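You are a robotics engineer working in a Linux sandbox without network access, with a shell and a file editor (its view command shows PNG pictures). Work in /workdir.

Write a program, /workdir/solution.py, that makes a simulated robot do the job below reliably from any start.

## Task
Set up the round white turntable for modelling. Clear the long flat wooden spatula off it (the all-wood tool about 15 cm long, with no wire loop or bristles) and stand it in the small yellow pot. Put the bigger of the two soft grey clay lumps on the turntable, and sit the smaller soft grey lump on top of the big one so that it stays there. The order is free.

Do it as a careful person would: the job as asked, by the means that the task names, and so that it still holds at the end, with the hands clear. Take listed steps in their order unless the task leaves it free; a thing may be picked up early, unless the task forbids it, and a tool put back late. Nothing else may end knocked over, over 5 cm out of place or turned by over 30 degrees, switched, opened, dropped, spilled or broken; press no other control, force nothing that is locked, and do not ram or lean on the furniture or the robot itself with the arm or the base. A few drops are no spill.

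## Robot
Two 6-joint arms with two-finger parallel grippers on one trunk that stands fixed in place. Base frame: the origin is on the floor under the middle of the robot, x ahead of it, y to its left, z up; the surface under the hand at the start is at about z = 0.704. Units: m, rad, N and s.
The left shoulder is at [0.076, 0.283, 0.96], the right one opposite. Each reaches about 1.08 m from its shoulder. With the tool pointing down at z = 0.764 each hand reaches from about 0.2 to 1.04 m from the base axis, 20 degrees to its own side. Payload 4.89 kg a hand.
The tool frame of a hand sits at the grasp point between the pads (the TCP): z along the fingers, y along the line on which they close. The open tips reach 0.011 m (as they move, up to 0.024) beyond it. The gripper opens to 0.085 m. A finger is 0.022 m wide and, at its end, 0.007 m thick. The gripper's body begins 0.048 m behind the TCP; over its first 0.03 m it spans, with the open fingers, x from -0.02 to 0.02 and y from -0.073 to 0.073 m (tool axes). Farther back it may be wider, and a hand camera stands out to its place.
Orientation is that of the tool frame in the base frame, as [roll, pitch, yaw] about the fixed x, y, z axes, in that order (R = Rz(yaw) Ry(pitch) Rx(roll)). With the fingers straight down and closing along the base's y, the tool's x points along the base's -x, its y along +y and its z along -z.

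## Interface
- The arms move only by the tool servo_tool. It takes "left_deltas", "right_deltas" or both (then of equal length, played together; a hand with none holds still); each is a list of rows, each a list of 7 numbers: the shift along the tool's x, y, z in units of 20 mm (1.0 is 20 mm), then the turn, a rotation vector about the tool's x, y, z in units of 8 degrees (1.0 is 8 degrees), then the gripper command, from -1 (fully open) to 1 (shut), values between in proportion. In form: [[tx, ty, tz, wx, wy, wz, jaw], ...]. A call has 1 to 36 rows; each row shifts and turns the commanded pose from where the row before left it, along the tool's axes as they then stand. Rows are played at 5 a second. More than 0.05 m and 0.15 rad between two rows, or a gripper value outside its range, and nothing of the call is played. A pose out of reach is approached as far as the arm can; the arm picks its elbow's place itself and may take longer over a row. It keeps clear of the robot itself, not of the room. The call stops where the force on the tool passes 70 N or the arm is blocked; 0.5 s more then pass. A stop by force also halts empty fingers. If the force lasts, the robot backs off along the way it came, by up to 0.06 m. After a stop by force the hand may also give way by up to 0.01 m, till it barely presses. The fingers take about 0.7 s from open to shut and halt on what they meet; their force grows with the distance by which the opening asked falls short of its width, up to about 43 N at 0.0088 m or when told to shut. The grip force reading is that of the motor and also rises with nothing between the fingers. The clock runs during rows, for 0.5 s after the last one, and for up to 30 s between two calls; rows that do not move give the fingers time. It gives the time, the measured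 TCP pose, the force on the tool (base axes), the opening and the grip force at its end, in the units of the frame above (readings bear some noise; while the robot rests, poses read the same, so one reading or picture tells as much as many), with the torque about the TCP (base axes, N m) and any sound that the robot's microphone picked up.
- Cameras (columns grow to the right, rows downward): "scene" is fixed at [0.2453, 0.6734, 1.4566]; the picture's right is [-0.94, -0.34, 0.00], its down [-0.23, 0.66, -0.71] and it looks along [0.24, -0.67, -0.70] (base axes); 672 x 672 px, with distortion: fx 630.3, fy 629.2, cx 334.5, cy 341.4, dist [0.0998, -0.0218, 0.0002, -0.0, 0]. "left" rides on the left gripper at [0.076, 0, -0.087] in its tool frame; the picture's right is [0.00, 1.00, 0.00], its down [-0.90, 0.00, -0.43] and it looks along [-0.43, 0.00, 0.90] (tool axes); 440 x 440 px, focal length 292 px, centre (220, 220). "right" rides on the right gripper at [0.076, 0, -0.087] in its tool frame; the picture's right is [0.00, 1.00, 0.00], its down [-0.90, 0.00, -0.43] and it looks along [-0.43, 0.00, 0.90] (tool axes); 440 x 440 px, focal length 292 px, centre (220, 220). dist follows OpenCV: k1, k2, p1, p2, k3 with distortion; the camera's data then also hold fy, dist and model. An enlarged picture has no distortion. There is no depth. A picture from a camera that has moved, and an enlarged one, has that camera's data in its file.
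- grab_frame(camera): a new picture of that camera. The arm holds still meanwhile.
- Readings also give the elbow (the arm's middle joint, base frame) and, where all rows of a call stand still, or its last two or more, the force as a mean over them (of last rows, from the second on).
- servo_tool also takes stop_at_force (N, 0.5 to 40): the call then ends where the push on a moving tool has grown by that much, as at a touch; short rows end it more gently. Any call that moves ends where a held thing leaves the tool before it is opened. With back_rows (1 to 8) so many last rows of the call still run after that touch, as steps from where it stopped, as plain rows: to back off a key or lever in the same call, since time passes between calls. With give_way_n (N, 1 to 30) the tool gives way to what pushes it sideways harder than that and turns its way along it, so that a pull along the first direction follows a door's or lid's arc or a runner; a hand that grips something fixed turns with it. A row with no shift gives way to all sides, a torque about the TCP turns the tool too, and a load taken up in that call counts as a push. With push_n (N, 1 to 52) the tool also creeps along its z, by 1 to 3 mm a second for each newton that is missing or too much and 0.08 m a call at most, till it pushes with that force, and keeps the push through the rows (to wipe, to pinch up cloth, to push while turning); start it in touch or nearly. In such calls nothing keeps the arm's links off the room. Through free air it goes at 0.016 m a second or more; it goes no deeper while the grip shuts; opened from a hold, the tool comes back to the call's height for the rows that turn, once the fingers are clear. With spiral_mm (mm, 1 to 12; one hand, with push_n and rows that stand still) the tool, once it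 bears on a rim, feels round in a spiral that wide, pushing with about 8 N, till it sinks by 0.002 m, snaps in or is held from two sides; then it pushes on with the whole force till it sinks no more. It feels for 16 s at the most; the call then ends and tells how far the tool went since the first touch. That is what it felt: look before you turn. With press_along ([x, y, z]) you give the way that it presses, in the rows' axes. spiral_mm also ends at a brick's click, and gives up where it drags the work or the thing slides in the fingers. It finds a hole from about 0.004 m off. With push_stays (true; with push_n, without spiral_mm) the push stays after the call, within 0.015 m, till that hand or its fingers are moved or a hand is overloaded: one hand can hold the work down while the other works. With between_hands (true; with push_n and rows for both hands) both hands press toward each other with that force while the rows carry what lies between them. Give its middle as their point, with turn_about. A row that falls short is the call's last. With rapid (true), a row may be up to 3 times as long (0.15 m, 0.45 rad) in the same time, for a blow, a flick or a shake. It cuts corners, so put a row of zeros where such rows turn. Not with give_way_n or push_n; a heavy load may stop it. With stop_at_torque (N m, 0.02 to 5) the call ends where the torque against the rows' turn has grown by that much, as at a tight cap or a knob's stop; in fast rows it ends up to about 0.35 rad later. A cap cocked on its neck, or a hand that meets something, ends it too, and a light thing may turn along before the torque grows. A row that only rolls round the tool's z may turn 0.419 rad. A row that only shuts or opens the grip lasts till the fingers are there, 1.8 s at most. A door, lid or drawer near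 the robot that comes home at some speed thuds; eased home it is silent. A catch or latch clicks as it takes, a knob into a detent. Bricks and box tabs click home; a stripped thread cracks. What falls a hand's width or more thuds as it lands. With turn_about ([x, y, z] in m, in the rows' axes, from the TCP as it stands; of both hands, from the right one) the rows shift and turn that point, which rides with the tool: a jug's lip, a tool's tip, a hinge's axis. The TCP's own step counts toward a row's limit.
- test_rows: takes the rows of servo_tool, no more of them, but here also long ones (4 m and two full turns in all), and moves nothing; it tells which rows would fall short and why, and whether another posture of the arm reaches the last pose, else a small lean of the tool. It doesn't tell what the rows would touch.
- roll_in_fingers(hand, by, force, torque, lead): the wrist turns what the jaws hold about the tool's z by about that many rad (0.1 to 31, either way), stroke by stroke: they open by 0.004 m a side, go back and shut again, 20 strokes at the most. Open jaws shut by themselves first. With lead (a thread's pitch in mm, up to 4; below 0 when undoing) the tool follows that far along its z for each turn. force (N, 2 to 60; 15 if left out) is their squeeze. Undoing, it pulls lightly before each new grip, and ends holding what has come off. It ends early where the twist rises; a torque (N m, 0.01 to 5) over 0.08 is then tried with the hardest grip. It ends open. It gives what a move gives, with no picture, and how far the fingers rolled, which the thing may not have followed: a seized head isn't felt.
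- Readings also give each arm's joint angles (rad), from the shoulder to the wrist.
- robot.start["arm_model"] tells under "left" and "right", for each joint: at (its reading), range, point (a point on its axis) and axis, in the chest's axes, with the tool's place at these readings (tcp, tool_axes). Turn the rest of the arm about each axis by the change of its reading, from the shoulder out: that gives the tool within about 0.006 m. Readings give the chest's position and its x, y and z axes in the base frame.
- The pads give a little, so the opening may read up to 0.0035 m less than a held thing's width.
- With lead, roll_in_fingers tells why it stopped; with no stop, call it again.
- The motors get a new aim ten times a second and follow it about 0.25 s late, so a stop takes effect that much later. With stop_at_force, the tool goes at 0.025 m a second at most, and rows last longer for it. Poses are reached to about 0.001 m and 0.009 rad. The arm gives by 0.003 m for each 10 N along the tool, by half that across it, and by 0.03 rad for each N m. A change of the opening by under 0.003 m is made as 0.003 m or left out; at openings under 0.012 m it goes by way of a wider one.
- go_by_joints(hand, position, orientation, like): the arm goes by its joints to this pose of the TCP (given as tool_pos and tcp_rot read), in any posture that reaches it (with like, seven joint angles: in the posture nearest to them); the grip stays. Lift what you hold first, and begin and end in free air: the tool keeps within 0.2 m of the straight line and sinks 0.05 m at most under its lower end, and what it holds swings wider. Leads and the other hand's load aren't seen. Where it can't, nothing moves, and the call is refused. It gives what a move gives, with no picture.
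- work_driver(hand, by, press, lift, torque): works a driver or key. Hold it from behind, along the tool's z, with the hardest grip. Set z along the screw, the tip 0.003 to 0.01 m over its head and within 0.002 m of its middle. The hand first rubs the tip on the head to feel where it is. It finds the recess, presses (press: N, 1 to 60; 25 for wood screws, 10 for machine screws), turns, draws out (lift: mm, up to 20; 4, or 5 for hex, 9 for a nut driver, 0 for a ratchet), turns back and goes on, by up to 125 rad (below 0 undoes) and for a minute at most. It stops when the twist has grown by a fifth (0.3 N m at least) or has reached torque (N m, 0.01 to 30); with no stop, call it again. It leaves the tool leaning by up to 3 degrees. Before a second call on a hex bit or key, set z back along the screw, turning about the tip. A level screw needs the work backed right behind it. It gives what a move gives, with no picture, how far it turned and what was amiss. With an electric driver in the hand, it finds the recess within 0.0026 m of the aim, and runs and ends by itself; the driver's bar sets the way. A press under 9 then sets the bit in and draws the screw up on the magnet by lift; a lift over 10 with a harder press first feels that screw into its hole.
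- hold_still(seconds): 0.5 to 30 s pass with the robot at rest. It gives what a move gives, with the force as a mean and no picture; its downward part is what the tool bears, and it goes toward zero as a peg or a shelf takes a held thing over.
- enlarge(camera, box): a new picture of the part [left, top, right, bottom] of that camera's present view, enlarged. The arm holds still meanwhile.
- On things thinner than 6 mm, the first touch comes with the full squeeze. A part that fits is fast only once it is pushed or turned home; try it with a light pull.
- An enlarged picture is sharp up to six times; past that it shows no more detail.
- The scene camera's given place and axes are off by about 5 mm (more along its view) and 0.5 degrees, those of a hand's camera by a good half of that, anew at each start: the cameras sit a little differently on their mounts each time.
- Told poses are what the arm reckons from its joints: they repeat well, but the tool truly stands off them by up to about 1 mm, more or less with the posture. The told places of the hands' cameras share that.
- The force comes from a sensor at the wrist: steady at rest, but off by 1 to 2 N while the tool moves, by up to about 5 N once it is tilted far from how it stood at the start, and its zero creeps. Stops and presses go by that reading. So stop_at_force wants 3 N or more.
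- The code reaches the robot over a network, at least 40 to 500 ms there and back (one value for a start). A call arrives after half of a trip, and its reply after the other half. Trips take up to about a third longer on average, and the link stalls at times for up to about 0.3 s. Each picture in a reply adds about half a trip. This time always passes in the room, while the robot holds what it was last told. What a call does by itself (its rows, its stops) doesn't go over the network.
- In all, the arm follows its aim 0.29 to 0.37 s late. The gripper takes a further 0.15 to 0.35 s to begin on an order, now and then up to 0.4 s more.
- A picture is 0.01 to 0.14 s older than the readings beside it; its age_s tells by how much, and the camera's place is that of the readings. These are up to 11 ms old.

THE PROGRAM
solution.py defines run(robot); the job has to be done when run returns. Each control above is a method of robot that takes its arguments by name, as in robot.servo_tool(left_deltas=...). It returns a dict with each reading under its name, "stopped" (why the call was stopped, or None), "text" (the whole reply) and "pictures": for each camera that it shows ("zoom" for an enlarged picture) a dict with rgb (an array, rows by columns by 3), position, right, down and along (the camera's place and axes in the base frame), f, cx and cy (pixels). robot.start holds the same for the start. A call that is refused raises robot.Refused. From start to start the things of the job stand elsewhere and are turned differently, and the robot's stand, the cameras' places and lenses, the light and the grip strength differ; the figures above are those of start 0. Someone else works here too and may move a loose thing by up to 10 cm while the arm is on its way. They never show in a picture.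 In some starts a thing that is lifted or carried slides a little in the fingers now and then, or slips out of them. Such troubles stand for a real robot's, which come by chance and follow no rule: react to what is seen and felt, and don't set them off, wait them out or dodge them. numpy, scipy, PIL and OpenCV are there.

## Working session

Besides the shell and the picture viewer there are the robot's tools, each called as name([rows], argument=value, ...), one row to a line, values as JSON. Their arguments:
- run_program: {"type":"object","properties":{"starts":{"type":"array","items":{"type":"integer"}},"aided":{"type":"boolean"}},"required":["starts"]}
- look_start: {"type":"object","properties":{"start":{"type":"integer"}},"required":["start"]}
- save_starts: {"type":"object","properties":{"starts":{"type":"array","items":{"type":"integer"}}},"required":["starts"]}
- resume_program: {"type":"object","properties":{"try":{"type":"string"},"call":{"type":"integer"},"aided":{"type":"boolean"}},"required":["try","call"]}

Start 0 reads:
clock: 0.0
left_tool_pos: [0.6277, 0.3508, 1.017]
left_tcp_rot: [3.141, 0.0, 3.141]
left_ft_force: [0.0, 0.0, 0.0]
left_torque: [0.0, 0.0, 0.0]
left_opening: 0.0853
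left_gripper_force: 0.1
left_joint angles: [-0.115, 0.195, 0.0, 1.681, 1.876, 1.571, -0.115]
left_elbow: [0.143, 0.4221, 1.3769]
right_tool_pos: [0.6699, -0.2491, 1.0292]
right_tcp_rot: [-3.14, -0.002, 3.14]
right_ft_force: [0.0, 0.0, 0.0]
right_torque: [0.0, 0.0, 0.0]
right_opening: 0.0853
right_gripper_force: 0.0
right_joint angles: [0.061, 0.332, 0.0, 1.473, 1.803, 1.571, 0.061]
right_elbow: [0.1969, -0.4049, 1.362]
chest position: [0.0001, -0.0001, 0.9599]
chest axes: [[1.0, -0.0002, 0.0], [0.0002, 1.0, 0.0], [0.0, 0.0, 1.0]]
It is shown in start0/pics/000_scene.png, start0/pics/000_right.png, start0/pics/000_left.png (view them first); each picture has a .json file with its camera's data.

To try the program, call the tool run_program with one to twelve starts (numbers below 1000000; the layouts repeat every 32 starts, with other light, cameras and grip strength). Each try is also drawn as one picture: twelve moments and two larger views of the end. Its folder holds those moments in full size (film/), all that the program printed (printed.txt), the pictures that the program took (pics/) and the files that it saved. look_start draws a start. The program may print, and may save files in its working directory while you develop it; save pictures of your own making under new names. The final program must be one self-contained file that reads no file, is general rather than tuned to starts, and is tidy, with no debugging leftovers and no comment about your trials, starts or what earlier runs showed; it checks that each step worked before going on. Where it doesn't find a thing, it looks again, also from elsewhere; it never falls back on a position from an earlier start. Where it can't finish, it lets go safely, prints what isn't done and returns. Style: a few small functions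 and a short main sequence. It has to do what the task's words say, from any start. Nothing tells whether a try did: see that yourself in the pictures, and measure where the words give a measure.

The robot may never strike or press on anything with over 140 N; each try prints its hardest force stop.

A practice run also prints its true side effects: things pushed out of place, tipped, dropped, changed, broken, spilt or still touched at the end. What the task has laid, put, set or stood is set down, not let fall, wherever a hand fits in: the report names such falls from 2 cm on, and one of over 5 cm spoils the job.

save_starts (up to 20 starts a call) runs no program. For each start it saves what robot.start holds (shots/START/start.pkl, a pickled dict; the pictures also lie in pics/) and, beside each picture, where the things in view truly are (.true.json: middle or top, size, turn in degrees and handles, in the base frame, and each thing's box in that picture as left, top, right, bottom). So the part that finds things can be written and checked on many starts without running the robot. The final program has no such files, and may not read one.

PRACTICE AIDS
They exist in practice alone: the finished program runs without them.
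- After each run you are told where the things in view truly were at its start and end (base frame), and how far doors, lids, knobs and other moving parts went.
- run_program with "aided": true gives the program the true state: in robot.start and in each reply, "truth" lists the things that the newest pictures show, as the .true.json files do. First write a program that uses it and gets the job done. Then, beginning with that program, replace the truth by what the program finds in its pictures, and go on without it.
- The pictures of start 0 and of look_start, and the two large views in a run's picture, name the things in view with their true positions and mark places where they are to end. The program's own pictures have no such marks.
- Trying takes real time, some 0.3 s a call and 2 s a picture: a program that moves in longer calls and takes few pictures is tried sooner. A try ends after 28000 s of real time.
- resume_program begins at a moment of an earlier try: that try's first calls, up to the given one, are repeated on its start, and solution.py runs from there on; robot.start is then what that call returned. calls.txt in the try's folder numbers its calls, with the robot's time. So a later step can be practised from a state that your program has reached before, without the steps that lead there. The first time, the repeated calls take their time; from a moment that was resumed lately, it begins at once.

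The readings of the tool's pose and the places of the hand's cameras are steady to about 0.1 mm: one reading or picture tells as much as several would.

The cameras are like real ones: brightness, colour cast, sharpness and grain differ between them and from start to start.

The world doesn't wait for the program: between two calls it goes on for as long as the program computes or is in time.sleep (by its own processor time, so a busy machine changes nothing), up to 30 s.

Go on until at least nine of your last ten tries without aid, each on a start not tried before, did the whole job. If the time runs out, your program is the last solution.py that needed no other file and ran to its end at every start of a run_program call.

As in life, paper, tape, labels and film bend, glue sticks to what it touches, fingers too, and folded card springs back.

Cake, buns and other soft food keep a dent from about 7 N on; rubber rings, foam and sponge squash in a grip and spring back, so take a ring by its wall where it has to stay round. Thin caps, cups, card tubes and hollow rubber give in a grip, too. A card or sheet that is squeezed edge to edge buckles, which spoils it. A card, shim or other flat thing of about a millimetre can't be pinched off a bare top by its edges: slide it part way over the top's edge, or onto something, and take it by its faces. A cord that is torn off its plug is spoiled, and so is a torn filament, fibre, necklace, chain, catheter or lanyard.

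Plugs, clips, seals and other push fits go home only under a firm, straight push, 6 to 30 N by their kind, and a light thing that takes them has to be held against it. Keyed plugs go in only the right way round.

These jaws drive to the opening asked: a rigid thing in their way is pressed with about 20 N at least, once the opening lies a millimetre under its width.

```bash
cd /workdir; ls -laR . | head -50; cat start0/pics/*.json; nproc; python3 -c "import cv2, scipy, numpy; print(cv2.__version__, scipy.__version__, numpy.__version__)"; pip list 2>/dev/null
```

```text
.:
total 16
drwxr-xr-x  4 agent agent 4096 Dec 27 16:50 .
drwxr-xr-x 22 root  root  4096 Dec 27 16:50 ..
drwxr-xr-x  2 agent agent 4096 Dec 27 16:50 pics
drwxr-xr-x  3 agent agent 4096 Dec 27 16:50 start0

./pics:
total 8
drwxr-xr-x 2 agent agent 4096 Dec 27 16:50 .
drwxr-xr-x 4 agent agent 4096 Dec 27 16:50 ..

./start0:
total 12
drwxr-xr-x 3 agent agent 4096 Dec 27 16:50 .
drwxr-xr-x 4 agent agent 4096 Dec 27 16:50 ..
drwxr-xr-x 2 agent agent 4096 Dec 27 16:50 pics

./start0/pics:
total 1276
drwxr-xr-x 2 agent agent   4096 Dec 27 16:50 .
drwxr-xr-x 3 agent agent   4096 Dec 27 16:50 ..
-rw-r--r-- 1 agent agent    196 Jan  1  1970 000_left.json
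-rw-r--r-- 1 agent agent 284598 Jan  1  1970 000_left.png
-rw-r--r-- 1 agent agent    196 Jan  1  1970 000_right.json
-rw-r--r-- 1 agent agent 297665 Jan  1  1970 000_right.png
-rw-r--r-- 1 agent agent    275 Jan  1  1970 000_scene.json
-rw-r--r-- 1 agent agent 696961 Jan  1  1970 000_scene.png
{"position": [0.5521, 0.3506, 1.1036], "right": [-0.0001, 1.0, 0.0004], "down": [0.9029, -0.0001, 0.4297], "along": [0.4297, 0.0004, -0.9029], "f": 292.5, "cx": 220.0, "cy": 220.0, "age_s": 0.023}{"position": [0.5935, -0.2496, 1.1155], "right": [0.0009, 1.0, -0.0007], "down": [0.9037, -0.0005, 0.428], "along": [0.428, -0.0011, -0.9037], "f": 292.5, "cx": 220.0, "cy": 220.0, "age_s": 0.044}{"position": [0.2453, 0.6734, 1.4566], "right": [-0.9421, -0.3353, 0.0], "down": [-0.2347, 0.6593, -0.7143], "along": [0.2395, -0.6729, -0.6999], "f": 630.3, "cx": 334.5, "cy": 341.4, "fy": 629.2, "dist": [0.0998, -0.0218, 0.0002, -0.0, 0], "model": "radial", "age_s": 0.047}2
4.12.0 1.16.1 2.3.5
```

View /workdir/start0/pics/000_scene.png

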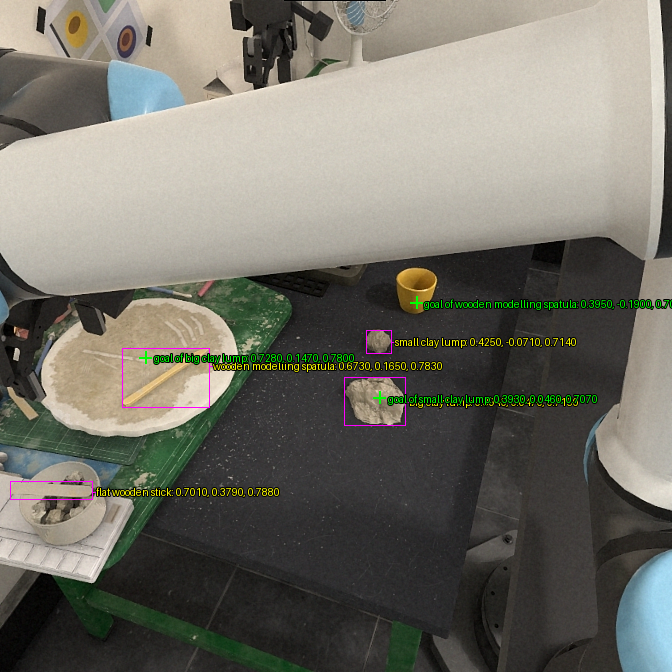

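View /workdir/start0/pics/000_left.png

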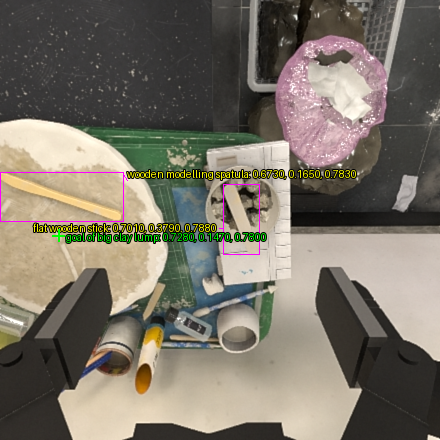

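View /workdir/start0/pics/000_right.png

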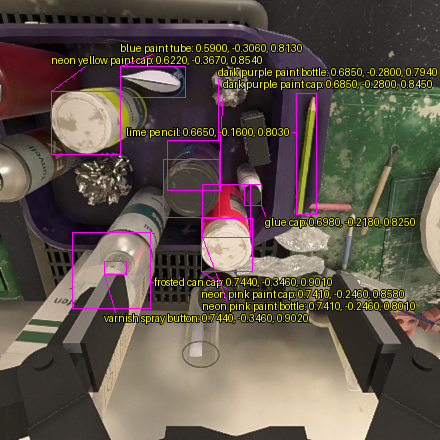

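save_starts(starts=[0,1,2,3,4,5,6,7,8,9,10,11,12,13,14,15])

```text
shots/0: start.pkl, pics/000_scene.true.json, pics/000_right.true.json, pics/000_left.true.json
shots/1: start.pkl, pics/000_scene.true.json, pics/000_right.true.json, pics/000_left.true.json
shots/2: start.pkl, pics/000_scene.true.json, pics/000_right.true.json, pics/000_left.true.json
shots/3: start.pkl, pics/000_scene.true.json, pics/000_right.true.json, pics/000_left.true.json
shots/4: start.pkl, pics/000_scene.true.json, pics/000_right.true.json, pics/000_left.true.json
shots/5: start.pkl, pics/000_scene.true.json, pics/000_right.true.json, pics/000_left.true.json
shots/6: start.pkl, pics/000_scene.true.json, pics/000_right.true.json, pics/000_left.true.json
shots/7: start.pkl, pics/000_scene.true.json, pics/000_right.true.json, pics/000_left.true.json
shots/8: start.pkl, pics/000_scene.true.json, pics/000_right.true.json, pics/000_left.true.json
shots/9: start.pkl, pics/000_scene.true.json, pics/000_right.true.json, pics/000_left.true.json
shots/10: start.pkl, pics/000_scene.true.json, pics/000_right.true.json, pics/000_left.true.json
shots/11: start.pkl, pics/000_scene.true.json, pics/000_right.true.json, pics/000_left.true.json
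shots/12: start.pkl, pics/000_scene.true.json, pics/000_right.true.json, pics/000_left.true.json
shots/13: start.pkl, pics/000_scene.true.json, pics/000_right.true.json, pics/000_left.true.json
shots/14: start.pkl, pics/000_scene.true.json, pics/000_right.true.json, pics/000_left.true.json
shots/15: start.pkl, pics/000_scene.true.json, pics/000_right.true.json, pics/000_left.true.json
```

look_start(start=1)

```text
clock: 0.0
left_tool_pos: [0.5682, 0.3204, 0.9623]
left_tcp_rot: [3.141, -0.002, -3.141]
left_ft_force: [0.0, 0.0, 0.0]
left_torque: [0.0, 0.0, 0.0]
left_opening: 0.0853
left_gripper_force: 0.1
left_joint angles: [-0.068, 0.12, 0.0, 1.92, 2.04, 1.571, -0.068]
left_elbow: [0.111, 0.4159, 1.3819]
right_tool_pos: [0.7015, -0.2655, 0.9612]
right_tcp_rot: [3.141, 0.0, 3.141]
right_ft_force: [0.0, 0.0, 0.0]
right_torque: [0.0, 0.0, 0.0]
right_opening: 0.0853
right_gripper_force: 0.1
right_joint angles: [0.033, 0.438, 0.0, 1.501, 1.939, 1.571, 0.033]
right_elbow: [0.24, -0.407, 1.345]
chest position: [0.0001, -0.0001, 0.96]
chest axes: [[1.0, -0.0002, 0.0], [0.0002, 1.0, 0.0], [0.0, 0.0, 1.0]]
pictures: runs/002_start1/pics/000_scene.png, runs/002_start1/pics/000_right.png, runs/002_start1/pics/000_left.png
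```

```bash
cd /workdir; ls . shots/0 shots/0/pics runs; cat shots/0/pics/000_scene.true.json; echo; cat shots/0/pics/000_left.true.json; python3 -c "
import pickle
d=pickle.load(open('shots/0/start.pkl','rb'))
for k,v in d.items():
    if k=='pictures':
        for c,p in v.items(): print(c,{a:(b if a!='rgb' else b.shape) for a,b in p.items()})
    else: print(k,repr(v))
"
```

```text
.:
pics
runs
shots
start0

runs:
002_start1

shots/0:
pics
start.pkl

shots/0/pics:
000_left.json
000_left.png
000_left.true.json
000_right.json
000_right.png
000_right.true.json
000_scene.json
000_scene.png
000_scene.true.json
{"time_s": 0.0, "things": [{"name": "wooden modelling spatula", "centre": [0.673, 0.165, 0.783], "size": [0.15, 0.014, 0.006], "yaw": 68.0, "tilt": 0, "foot_top_z": [0.78, 0.786], "box": [122, 348, 209, 407]}, {"name": "pinch pot", "top": [0.395, -0.19, 0.709], "size": [0.032, 0.032], "yaw": -90.0}, {"name": "big clay lump", "centre": [0.394, 0.047, 0.715], "corners": [[0.44, 0.044, 0.712], [0.399, 0.089, 0.708], [0.348, 0.062, 0.712], [0.377, 0.017, 0.72]], "top_z": 0.736, "box": [344, 377, 405, 425]}, {"name": "middle of the turntable", "top": [0.728, 0.147, 0.78], "size": [0.19, 0.19], "yaw": -90.0}, {"name": "small clay lump", "centre": [0.425, -0.071, 0.714], "corners": [[0.44, -0.058, 0.712], [0.418, -0.05, 0.713], [0.41, -0.085, 0.705], [0.439, -0.088, 0.713]], "top_z": 0.73, "box": [366, 330, 391, 353]}, {"name": "frosted can cap", "centre": [0.744, -0.346, 0.901], "size": [0.052, 0.051, 0.056], "yaw": -90.0, "tilt": 0, "foot_top_z": [0.873, 0.929]}, {"name": "varnish spray button", "centre": [0.744, -0.346, 0.902], "handles": [[0.744, -0.346, 0.911]], "moves": "slides", "axis": [0.0, 0.0, -1.0], "now": -0.0, "shut_open": [0.0, 0.003]}, {"name": "neon pink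 paint cap", "centre": [0.741, -0.246, 0.858], "size": [0.05, 0.05, 0.022], "yaw": -90.0, "tilt": 0, "foot_top_z": [0.847, 0.869]}, {"name": "dark purple paint cap", "centre": [0.685, -0.28, 0.845], "size": [0.054, 0.054, 0.017], "yaw": -90.0, "tilt": 0, "foot_top_z": [0.837, 0.854]}, {"name": "glue cap", "centre": [0.698, -0.218, 0.825], "size": [0.017, 0.017, 0.018], "yaw": -90.0, "tilt": 0, "foot_top_z": [0.816, 0.834]}, {"name": "neon yellow paint cap", "centre": [0.622, -0.367, 0.854], "size": [0.049, 0.049, 0.024], "yaw": -90.0, "tilt": 0, "foot_top_z": [0.842, 0.866]}, {"name": "flat wooden stick", "centre": [0.701, 0.379, 0.788], "size": [0.09, 0.014, 0.002], "yaw": 22.0, "tilt": 11, "foot_top_z": [0.779, 0.798], "box": [10, 481, 92, 499]}, {"name": "lime pencil", "centre": [0.665, -0.16, 0.803], "size": [0.13, 0.007, 0.007], "yaw": 0.0, "tilt": 0, "foot_top_z": [0.799, 0.806]}, {"name": "dark purple paint bottle", "centre": [0.685, -0.28, 0.794], "size": [0.056, 0.056, 0.11], "yaw": -90.0, "tilt": 0, "foot_top_z": [0.739, 0.849]}, {"name": "blue paint tube", "centre": [0.59, -0.306, 0.813], "size": [0.043, 0.03, 0.128], "yaw": -98.0, "tilt": 180, "foot_top_z": [0.749, 0.877]}, {"name": "neon pink paint bottle", "centre": [0.741, -0.246, 0.801], "size": [0.052, 0.052, 0.125], "yaw": -90.0, "tilt": 0, "foot_top_z": [0.739, 0.864]}]}
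{"time_s": 0.0, "things": [{"name": "wooden modelling spatula", "centre": [0.673, 0.165, 0.783], "size": [0.15, 0.014, 0.006], "yaw": 68.0, "tilt": 0, "foot_top_z": [0.78, 0.786], "box": [0, 172, 123, 221]}, {"name": "pinch pot", "top": [0.395, -0.19, 0.709], "size": [0.032, 0.032], "yaw": -90.0}, {"name": "big clay lump", "centre": [0.394, 0.047, 0.715], "corners": [[0.44, 0.044, 0.712], [0.399, 0.089, 0.708], [0.348, 0.062, 0.712], [0.377, 0.017, 0.72]], "top_z": 0.736}, {"name": "middle of the turntable", "top": [0.728, 0.147, 0.78], "size": [0.19, 0.19], "yaw": -90.0}, {"name": "small clay lump", "centre": [0.425, -0.071, 0.714], "corners": [[0.44, -0.058, 0.712], [0.418, -0.05, 0.713], [0.41, -0.085, 0.705], [0.439, -0.088, 0.713]], "top_z": 0.73}, {"name": "frosted can cap", "centre": [0.744, -0.346, 0.901], "size": [0.052, 0.051, 0.056], "yaw": -90.0, "tilt": 0, "foot_top_z": [0.873, 0.929]}, {"name": "varnish spray button", "centre": [0.744, -0.346, 0.902], "handles": [[0.744, -0.346, 0.911]], "moves": "slides", "axis": [0.0, 0.0, -1.0], "now": -0.0, "shut_open": [0.0, 0.003]}, {"name": "neon pink paint cap", "centre": [0.741, -0.246, 0.858], "size": [0.05, 0.05, 0.022], "yaw": -90.0, "tilt": 0, "foot_top_z": [0.847, 0.869]}, {"name": "dark purple paint cap", "centre": [0.685, -0.28, 0.845], "size": [0.054, 0.054, 0.017], "yaw": -90.0, "tilt": 0, "foot_top_z": [0.837, 0.854]}, {"name": "glue cap", "centre": [0.698, -0.218, 0.825], "size": [0.017, 0.017, 0.018], "yaw": -90.0, "tilt": 0, "foot_top_z": [0.816, 0.834]}, {"name": "neon yellow paint cap", "centre": [0.622, -0.367, 0.854], "size": [0.049, 0.049, 0.024], "yaw": -90.0, "tilt": 0, "foot_top_z": [0.842, 0.866]}, {"name": "flat wooden stick", "centre": [0.701, 0.379, 0.788], "size": [0.09, 0.014, 0.002], "yaw":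 22.0, "tilt": 11, "foot_top_z": [0.779, 0.798], "box": [223, 184, 259, 254]}, {"name": "lime pencil", "centre": [0.665, -0.16, 0.803], "size": [0.13, 0.007, 0.007], "yaw": 0.0, "tilt": 0, "foot_top_z": [0.799, 0.806]}, {"name": "dark purple paint bottle", "centre": [0.685, -0.28, 0.794], "size": [0.056, 0.056, 0.11], "yaw": -90.0, "tilt": 0, "foot_top_z": [0.739, 0.849]}, {"name": "blue paint tube", "centre": [0.59, -0.306, 0.813], "size": [0.043, 0.03, 0.128], "yaw": -98.0, "tilt": 180, "foot_top_z": [0.749, 0.877]}, {"name": "neon pink paint bottle", "centre": [0.741, -0.246, 0.801], "size": [0.052, 0.052, 0.125], "yaw": -90.0, "tilt": 0, "foot_top_z": [0.739, 0.864]}]}stopped None
text 'clock: 0.0\nleft_tool_pos: [0.6277, 0.3508, 1.017]\nleft_tcp_rot: [3.141, 0.0, 3.141]\nleft_ft_force: [0.0, 0.0, 0.0]\nleft_torque: [0.0, 0.0, 0.0]\nleft_opening: 0.0853\nleft_gripper_force: 0.1\nleft_joint angles: [-0.115, 0.195, 0.0, 1.681, 1.876, 1.571, -0.115]\nleft_elbow: [0.143, 0.4221, 1.3769]\nright_tool_pos: [0.6699, -0.2491, 1.0292]\nright_tcp_rot: [-3.14, -0.002, 3.14]\nright_ft_force: [0.0, 0.0, 0.0]\nright_torque: [0.0, 0.0, 0.0]\nright_opening: 0.0853\nright_gripper_force: 0.0\nright_joint angles: [0.061, 0.332, 0.0, 1.473, 1.803, 1.571, 0.061]\nright_elbow: [0.1969, -0.4049, 1.362]\nchest position: [0.0001, -0.0001, 0.9599]\nchest axes: [[1.0, -0.0002, 0.0], [0.0002, 1.0, 0.0], [0.0, 0.0, 1.0]]'
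clock 0.0
left_tool_pos [0.6277, 0.3508, 1.017]
left_tcp_rot [3.141, 0.0, 3.141]
left_ft_force [0.0, 0.0, 0.0]
left_torque [0.0, 0.0, 0.0]
left_opening 0.0853
left_gripper_force 0.1
left_joint angles [-0.115, 0.195, 0.0, 1.681, 1.876, 1.571, -0.115]
left_elbow [0.143, 0.4221, 1.3769]
right_tool_pos [0.6699, -0.2491, 1.0292]
right_tcp_rot [-3.14, -0.002, 3.14]
right_ft_force [0.0, 0.0, 0.0]
right_torque [0.0, 0.0, 0.0]
right_opening 0.0853
right_gripper_force 0.0
right_joint angles [0.061, 0.332, 0.0, 1.473, 1.803, 1.571, 0.061]
right_elbow [0.1969, -0.4049, 1.362]
chest position [0.0001, -0.0001, 0.9599]
chest axes [[1.0, -0.0002, 0.0], [0.0002, 1.0, 0.0], [0.0, 0.0, 1.0]]
scene {'position': array([0.2453, 0.6734, 1.4566]), 'right': array([-0.9421, -0.3353,  0.    ]), 'down': array([-0.2347,  0.6593, -0.7143]), 'along': array([ 0.2395, -0.6729, -0.6999]), 'f': 630.3, 'cx': 334.5, 'cy': 341.4, 'fy': 629.2, 'dist': array([ 0.0998, -0.0218,  0.0002, -0.    ,  0.    ]), 'model': 'radial', 'age_s': 0.047, 'rgb': (672, 672, 3)}
right {'position': array([ 0.5935, -0.2496,  1.1155]), 'right': array([ 9.e-04,  1.e+00, -7.e-04]), 'down': array([ 9.037e-01, -5.000e-04,  4.280e-01]), 'along': array([ 0.428 , -0.0011, -0.9037]), 'f': 292.5, 'cx': 220.0, 'cy': 220.0, 'age_s': 0.044, 'rgb': (440, 440, 3)}
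left {'position': array([0.5521, 0.3506, 1.1036]), 'right': array([-1.e-04,  1.e+00,  4.e-04]), 'down': array([ 9.029e-01, -1.000e-04,  4.297e-01]), 'along': array([ 4.297e-01,  4.000e-04, -9.029e-01]), 'f': 292.5, 'cx': 220.0, 'cy': 220.0, 'age_s': 0.023, 'rgb': (440, 440, 3)}
arm_model {'left': {'at': [-0.11537, 0.19495, 0.0, 1.68145, 1.87658, 1.5708, -0.11537], 'range': [[-2.96706, 2.96706], [-1.65806, 1.95477], [0.0, 0.0], [0.03491, 2.86234], [-1.15192, 4.76475], [-2.96706, 2.96706], [-3.05433, 3.05433]], 'point': [[0.06, 0.42, 0.0], [0.0759, 0.2829, 0.0], [0.0759, 0.2829, 0.0], [0.1426, 0.4225, 0.417], [0.5139, 0.4655, 0.299], [0.5285, 0.3394, 0.299], [0.6279, 0.3509, 0.1991]], 'axis': [[0.0, 0.0, -1.0], [-0.1151, 0.9934, 0.0], [0.0, 0.0, 0.0], [-0.1151, 0.9934, 0.0], [0.1151, -0.9934, 0.0], [0.9934, 0.1151, 0.0003], [-0.0003, 0.0, 1.0]], 'slides': [False, False, False, False, False, False, False], 'tcp': [0.628, 0.3509, 0.057], 'tool_axes': [[-1.0, 0.0, -0.0003], [0.0, 1.0, 0.0], [0.0003, 0.0, -1.0]]}, 'right': {'at': [0.06056, 0.33126, 0.0, 1.47288, 1.8024, 1.57167, 0.06144], 'range': [[-2.96706, 2.96706], [-1.65806, 1.95477], [0.0, 0.0], [0.03491, 2.86234], [-1.15192, 4.76475], [-2.96706, 2.96706], [-3.05433, 3.05433]], 'point': [[0.06, -0.42, 0.0], [0.0517, -0.2823, 0.0], [0.0517, -0.2823, 0.0], [0.1975, -0.4047, 0.4019], [0.5782, -0.3816, 0.3112], [0.5705, -0.2548, 0.3112], [0.6702, -0.2489, 0.2111]], 'axis': [[0.0, 0.0, 1.0], [-0.0604, 0.9982, 0.0], [0.0, 0.0, 0.0], [-0.0604, 0.9982, 0.0], [0.0604, -0.9982, 0.0], [-0.9982, -0.0604, 0.0018], [-0.0017, -0.0009, -1.0]], 'slides': [False, False, False, False, False, False, False], 'tcp': [0.6699, -0.249, 0.069], 'tool_axes': [[-1.0, 0.001, 0.0017], [0.001, 1.0, -0.0009], [-0.0017, -0.0009, -1.0]]}}
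```

View /workdir/runs/002_start1/pics/000_scene.png

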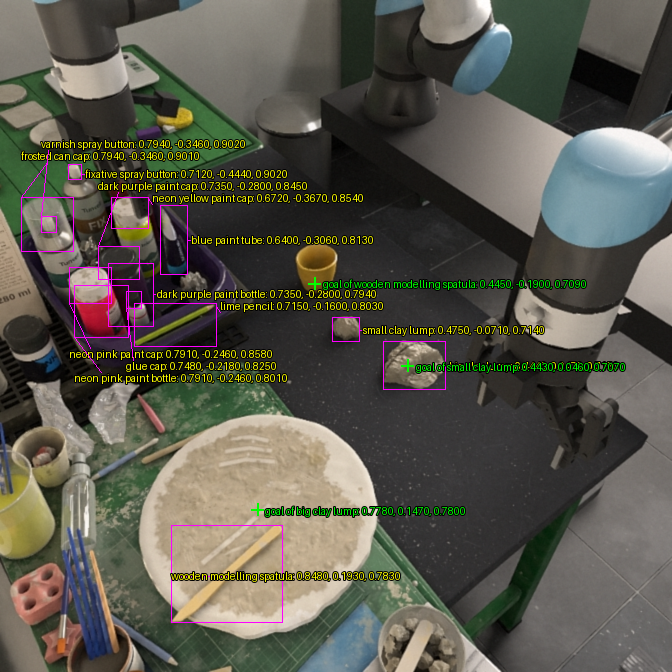

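save_starts(starts=[16,17,18,19,20,21])

```text
shots/16: start.pkl, pics/000_scene.true.json, pics/000_right.true.json, pics/000_left.true.json
shots/17: start.pkl, pics/000_scene.true.json, pics/000_right.true.json, pics/000_left.true.json
shots/18: start.pkl, pics/000_scene.true.json, pics/000_right.true.json, pics/000_left.true.json
shots/19: start.pkl, pics/000_scene.true.json, pics/000_right.true.json, pics/000_left.true.json
shots/20: start.pkl, pics/000_scene.true.json, pics/000_right.true.json, pics/000_left.true.json
shots/21: start.pkl, pics/000_scene.true.json, pics/000_right.true.json, pics/000_left.true.json
```

```bash
cd /workdir; mkdir -p dev; cat > dev/montage.py <<'E'
import pickle, json, numpy as np, cv2, sys
def load(s): return pickle.load(open(f'/workdir/shots/{s}/start.pkl','rb'))
for k,grp in enumerate([range(0,9),range(9,18)]):
    ims=[]
    for s in grp:
        im=load(s)['pictures']['scene']['rgb'][:,:,::-1].copy()
        im=cv2.resize(im,(560,560),interpolation=cv2.INTER_AREA)
        cv2.putText(im,str(s),(10,30),0,1,(0,0,255),2); ims.append(im)
    cv2.imwrite(f'dev/m{k}.png',np.vstack([np.hstack(ims[i*3:i*3+3]) for i in range(3)]))
for s in range(22):
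    d=load(s); T={}
    for c in ('scene','left','right'):
        for t in json.load(open(f'shots/{s}/pics/000_{c}.true.json'))['things']: T[t['name']]=t
    g=lambda n,k: T.get(n,{}).get(k)
    print(s,'cam',d['pictures']['scene']['position'],d['pictures']['scene']['f'],'L',d['left_tool_pos'],'R',d['right_tool_pos'],'chest',d['chest position'], 'fl',d['pictures']['left']['f'])
    print('   spat',g('wooden modelling spatula','centre'),g('wooden modelling spatula','yaw'),g('wooden modelling spatula','size'),'tt',g('middle of the turntable','top'),'pot',g('pinch pot','top'),'big',g('big clay lump','centre'),g('big clay lump','top_z'),'small',g('small clay lump','centre'),g('small clay lump','top_z'))
E
python3 dev/montage.py
```

```text
0 cam [0.2453 0.6734 1.4566] 630.3 L [0.6277, 0.3508, 1.017] R [0.6699, -0.2491, 1.0292] chest [0.0001, -0.0001, 0.9599] fl 292.5
   spat [0.673, 0.165, 0.783] 68.0 [0.15, 0.014, 0.006] tt [0.728, 0.147, 0.78] pot [0.395, -0.19, 0.709] big [0.394, 0.047, 0.715] 0.736 small [0.425, -0.071, 0.714] 0.73
1 cam [0.9533 0.5198 1.5056] 682.8 L [0.5682, 0.3204, 0.9623] R [0.7015, -0.2655, 0.9612] chest [0.0001, -0.0001, 0.96] fl 292.5
   spat [0.848, 0.193, 0.783] -173.0 [0.15, 0.014, 0.006] tt [0.778, 0.147, 0.78] pot [0.445, -0.19, 0.709] big [0.444, 0.047, 0.715] 0.736 small [0.475, -0.071, 0.714] 0.73
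2 cam [0.8651 0.3705 1.5203] 649.3 L [0.5406, 0.2718, 1.0177] R [0.6937, -0.3482, 1.0172] chest [0.0001, 0.0001, 0.9601] fl 292.5
   spat [0.709, 0.18, 0.783] -22.0 [0.15, 0.014, 0.006] tt [0.728, 0.097, 0.78] pot [0.395, -0.24, 0.709] big [0.394, -0.003, 0.715] 0.736 small [0.425, -0.121, 0.714] 0.73
3 cam [1.0308 0.2028 1.5215] 645.1 L [0.6752, 0.1334, 0.9374] R [0.6666, -0.3278, 0.9779] chest [0.0, 0.0, 0.9598] fl 292.5
   spat [0.847, 0.036, 0.783] -23.0 [0.15, 0.014, 0.006] tt [0.828, 0.047, 0.78] pot [0.495, -0.29, 0.709] big [0.494, -0.053, 0.715] 0.736 small [0.525, -0.171, 0.714] 0.73
4 cam [ 0.8925 -0.6293  1.3541] 732.1 L [0.7013, 0.288, 0.943] R [0.6158, -0.2442, 0.9413] chest [0.0001, 0.0002, 0.9598] fl 292.5
   spat [0.79, 0.123, 0.783] 50.0 [0.15, 0.014, 0.006] tt [0.828, 0.147, 0.78] pot [0.495, -0.19, 0.709] big [0.494, 0.047, 0.715] 0.736 small [0.525, -0.071, 0.714] 0.73
5 cam [ 0.9468 -0.5955  1.3939] 586.6 L [0.6582, 0.2118, 0.9324] R [0.5776, -0.3111, 0.9975] chest [0.0001, 0.0001, 0.96] fl 292.5
   spat [0.804, -0.015, 0.783] -162.0 [0.15, 0.014, 0.006] tt [0.778, 0.047, 0.78] pot [0.445, -0.29, 0.709] big [0.444, -0.053, 0.715] 0.736 small [0.475, -0.171, 0.714] 0.73
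6 cam [ 0.9205 -0.5285  1.4243] 748.6 L [0.6343, 0.2569, 0.9278] R [0.6007, -0.16, 0.9588] chest [0.0, 0.0, 0.96] fl 292.5
   spat [0.742, 0.194, 0.783] 45.0 [0.15, 0.014, 0.006] tt [0.778, 0.147, 0.78] pot None big [0.444, 0.047, 0.715] 0.736 small [0.475, -0.071, 0.714] 0.73
7 cam [ 0.9154 -0.4156  1.535 ] 576.7 L [0.6369, 0.2305, 0.9594] R [0.6393, -0.3734, 0.97] chest [0.0, 0.0, 0.9599] fl 292.5
   spat [0.711, 0.101, 0.783] -153.0 [0.15, 0.014, 0.006] tt [0.778, 0.097, 0.78] pot None big [0.444, -0.003, 0.715] 0.736 small [0.475, -0.121, 0.714] 0.73
8 cam [0.8828 0.4496 1.4737] 687.0 L [0.5525, 0.0956, 0.9987] R [0.5455, -0.2589, 0.9563] chest [0.0001, -0.0001, 0.9599] fl 292.5
   spat [0.878, -0.008, 0.783] 37.0 [0.15, 0.014, 0.006] tt [0.828, 0.047, 0.78] pot [0.495, -0.29, 0.709] big [0.494, -0.053, 0.715] 0.736 small [0.525, -0.171, 0.714] 0.73
9 cam [ 0.0995 -0.5815  1.3113] 739.5 L [0.6626, 0.3589, 0.9561] R [0.6955, -0.249, 0.9701] chest [-0.0, 0.0001, 0.9599] fl 292.5
   spat [0.825, 0.152, 0.783] -57.0 [0.15, 0.014, 0.006] tt [0.778, 0.147, 0.78] pot [0.445, -0.19, 0.709] big [0.444, 0.047, 0.715] 0.736 small [0.475, -0.071, 0.714] 0.73
10 cam [ 0.2668 -0.6631  1.2892] 655.9 L [0.6639, 0.3234, 0.9349] R [0.6936, -0.2597, 0.9887] chest [0.0001, -0.0, 0.9599] fl 292.5
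   spat [0.843, 0.067, 0.783] 139.0 [0.15, 0.014, 0.006] tt [0.828, 0.147, 0.78] pot [0.495, -0.19, 0.709] big [0.494, 0.047, 0.715] 0.736 small [0.525, -0.071, 0.714] 0.73
11 cam [ 0.0405 -0.6326  1.3679] 794.1 L [0.6043, 0.2061, 1.0197] R [0.67, -0.4061, 1.0046] chest [0.0001, -0.0, 0.96] fl 292.5
   spat [0.748, 0.111, 0.783] 173.0 [0.15, 0.014, 0.006] tt [0.728, 0.097, 0.78] pot [0.395, -0.24, 0.709] big [0.394, -0.003, 0.715] 0.736 small [0.425, -0.121, 0.714] 0.73
12 cam [ 0.9278 -0.4948  1.5263] 672.7 L [0.6988, 0.2706, 0.9507] R [0.5483, -0.3777, 0.9963] chest [0.0, 0.0, 0.96] fl 292.5
   spat [0.777, 0.061, 0.783] 1.0 [0.15, 0.014, 0.006] tt [0.828, 0.047, 0.78] pot [0.495, -0.29, 0.709] big [0.494, -0.053, 0.715] 0.736 small [0.525, -0.171, 0.714] 0.73
13 cam [0.1905 1.1658 1.8166] 897.9 L [0.6055, 0.1715, 1.0158] R [0.5797, -0.3386, 0.9512] chest [-0.0002, 0.0001, 0.9601] fl 292.5
   spat [0.694, 0.049, 0.783] 152.0 [0.15, 0.014, 0.006] tt [0.728, 0.097, 0.78] pot [0.395, -0.24, 0.709] big [0.394, -0.003, 0.715] 0.736 small [0.425, -0.121, 0.714] 0.73
14 cam [0.8675 0.5284 1.4041] 626.1 L [0.6151, 0.1976, 1.0247] R [0.6663, -0.3546, 1.0272] chest [0.0001, -0.0002, 0.9597] fl 292.5
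   spat [0.897, 0.055, 0.783] -138.0 [0.15, 0.014, 0.006] tt [0.828, 0.097, 0.78] pot [0.495, -0.24, 0.709] big [0.494, -0.003, 0.715] 0.736 small [0.525, -0.121, 0.714] 0.73
15 cam [ 0.9763 -0.5078  1.4317] 728.7 L [0.596, 0.2783, 1.0193] R [0.6331, -0.3733, 1.0201] chest [0.0, 0.0001, 0.9602] fl 292.5
   spat [0.797, 0.113, 0.783] 87.0 [0.15, 0.014, 0.006] tt [0.778, 0.097, 0.78] pot [0.445, -0.24, 0.709] big [0.444, -0.003, 0.715] 0.736 small [0.475, -0.121, 0.714] 0.73
16 cam [ 0.1349 -0.6471  1.3798] 771.7 L [0.6005, 0.2624, 0.9461] R [0.6933, -0.3923, 0.9578] chest [-0.0, 0.0002, 0.9601] fl 292.5
   spat [0.695, 0.033, 0.783] 75.0 [0.15, 0.014, 0.006] tt [0.728, 0.097, 0.78] pot None big [0.394, -0.003, 0.715] 0.736 small [0.425, -0.121, 0.714] 0.73
17 cam [0.1364 0.492  1.2811] 554.2 L [0.5525, 0.0914, 0.9928] R [0.4884, -0.3631, 1.0066] chest [0.0001, -0.0001, 0.96] fl 292.5
   spat [0.748, -0.033, 0.783] 158.0 [0.15, 0.014, 0.006] tt [0.778, 0.047, 0.78] pot [0.445, -0.29, 0.709] big [0.444, -0.053, 0.715] 0.736 small [0.475, -0.171, 0.714] 0.73
18 cam [ 0.9157 -0.469   1.5517] 516.6 L [0.5297, 0.1851, 0.9739] R [0.5369, -0.3076, 0.9766] chest [0.0001, -0.0, 0.96] fl 292.5
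   spat [0.895, 0.108, 0.783] -92.0 [0.15, 0.014, 0.006] tt [0.828, 0.047, 0.78] pot [0.495, -0.29, 0.709] big [0.494, -0.053, 0.715] 0.736 small [0.525, -0.171, 0.714] 0.73
19 cam [0.9625 0.2415 1.5833] 575.6 L [0.594, 0.206, 0.9921] R [0.6628, -0.2267, 1.0082] chest [-0.0, 0.0001, 0.96] fl 292.5
   spat [0.83, 0.155, 0.783] 92.0 [0.15, 0.014, 0.006] tt [0.778, 0.097, 0.78] pot None big [0.444, -0.003, 0.715] 0.736 small [0.475, -0.121, 0.714] 0.73
20 cam [ 0.6663 -0.6285  1.4851] 542.9 L [0.645, 0.178, 0.9682] R [0.5766, -0.2212, 0.9983] chest [0.0001, -0.0002, 0.9601] fl 292.5
   spat [0.793, 0.077, 0.783] 150.0 [0.15, 0.014, 0.006] tt [0.728, 0.097, 0.78] pot None big [0.394, -0.003, 0.715] 0.736 small [0.425, -0.121, 0.714] 0.73
21 cam [ 0.973  -0.304   1.5442] 603.1 L [0.6094, 0.3497, 1.0106] R [0.6423, -0.3205, 1.0257] chest [0.0003, 0.0001, 0.9601] fl 292.5
   spat [0.704, 0.111, 0.783] -82.0 [0.15, 0.014, 0.006] tt [0.778, 0.147, 0.78] pot None big [0.444, 0.047, 0.715] 0.736 small [0.475, -0.071, 0.714] 0.73
```

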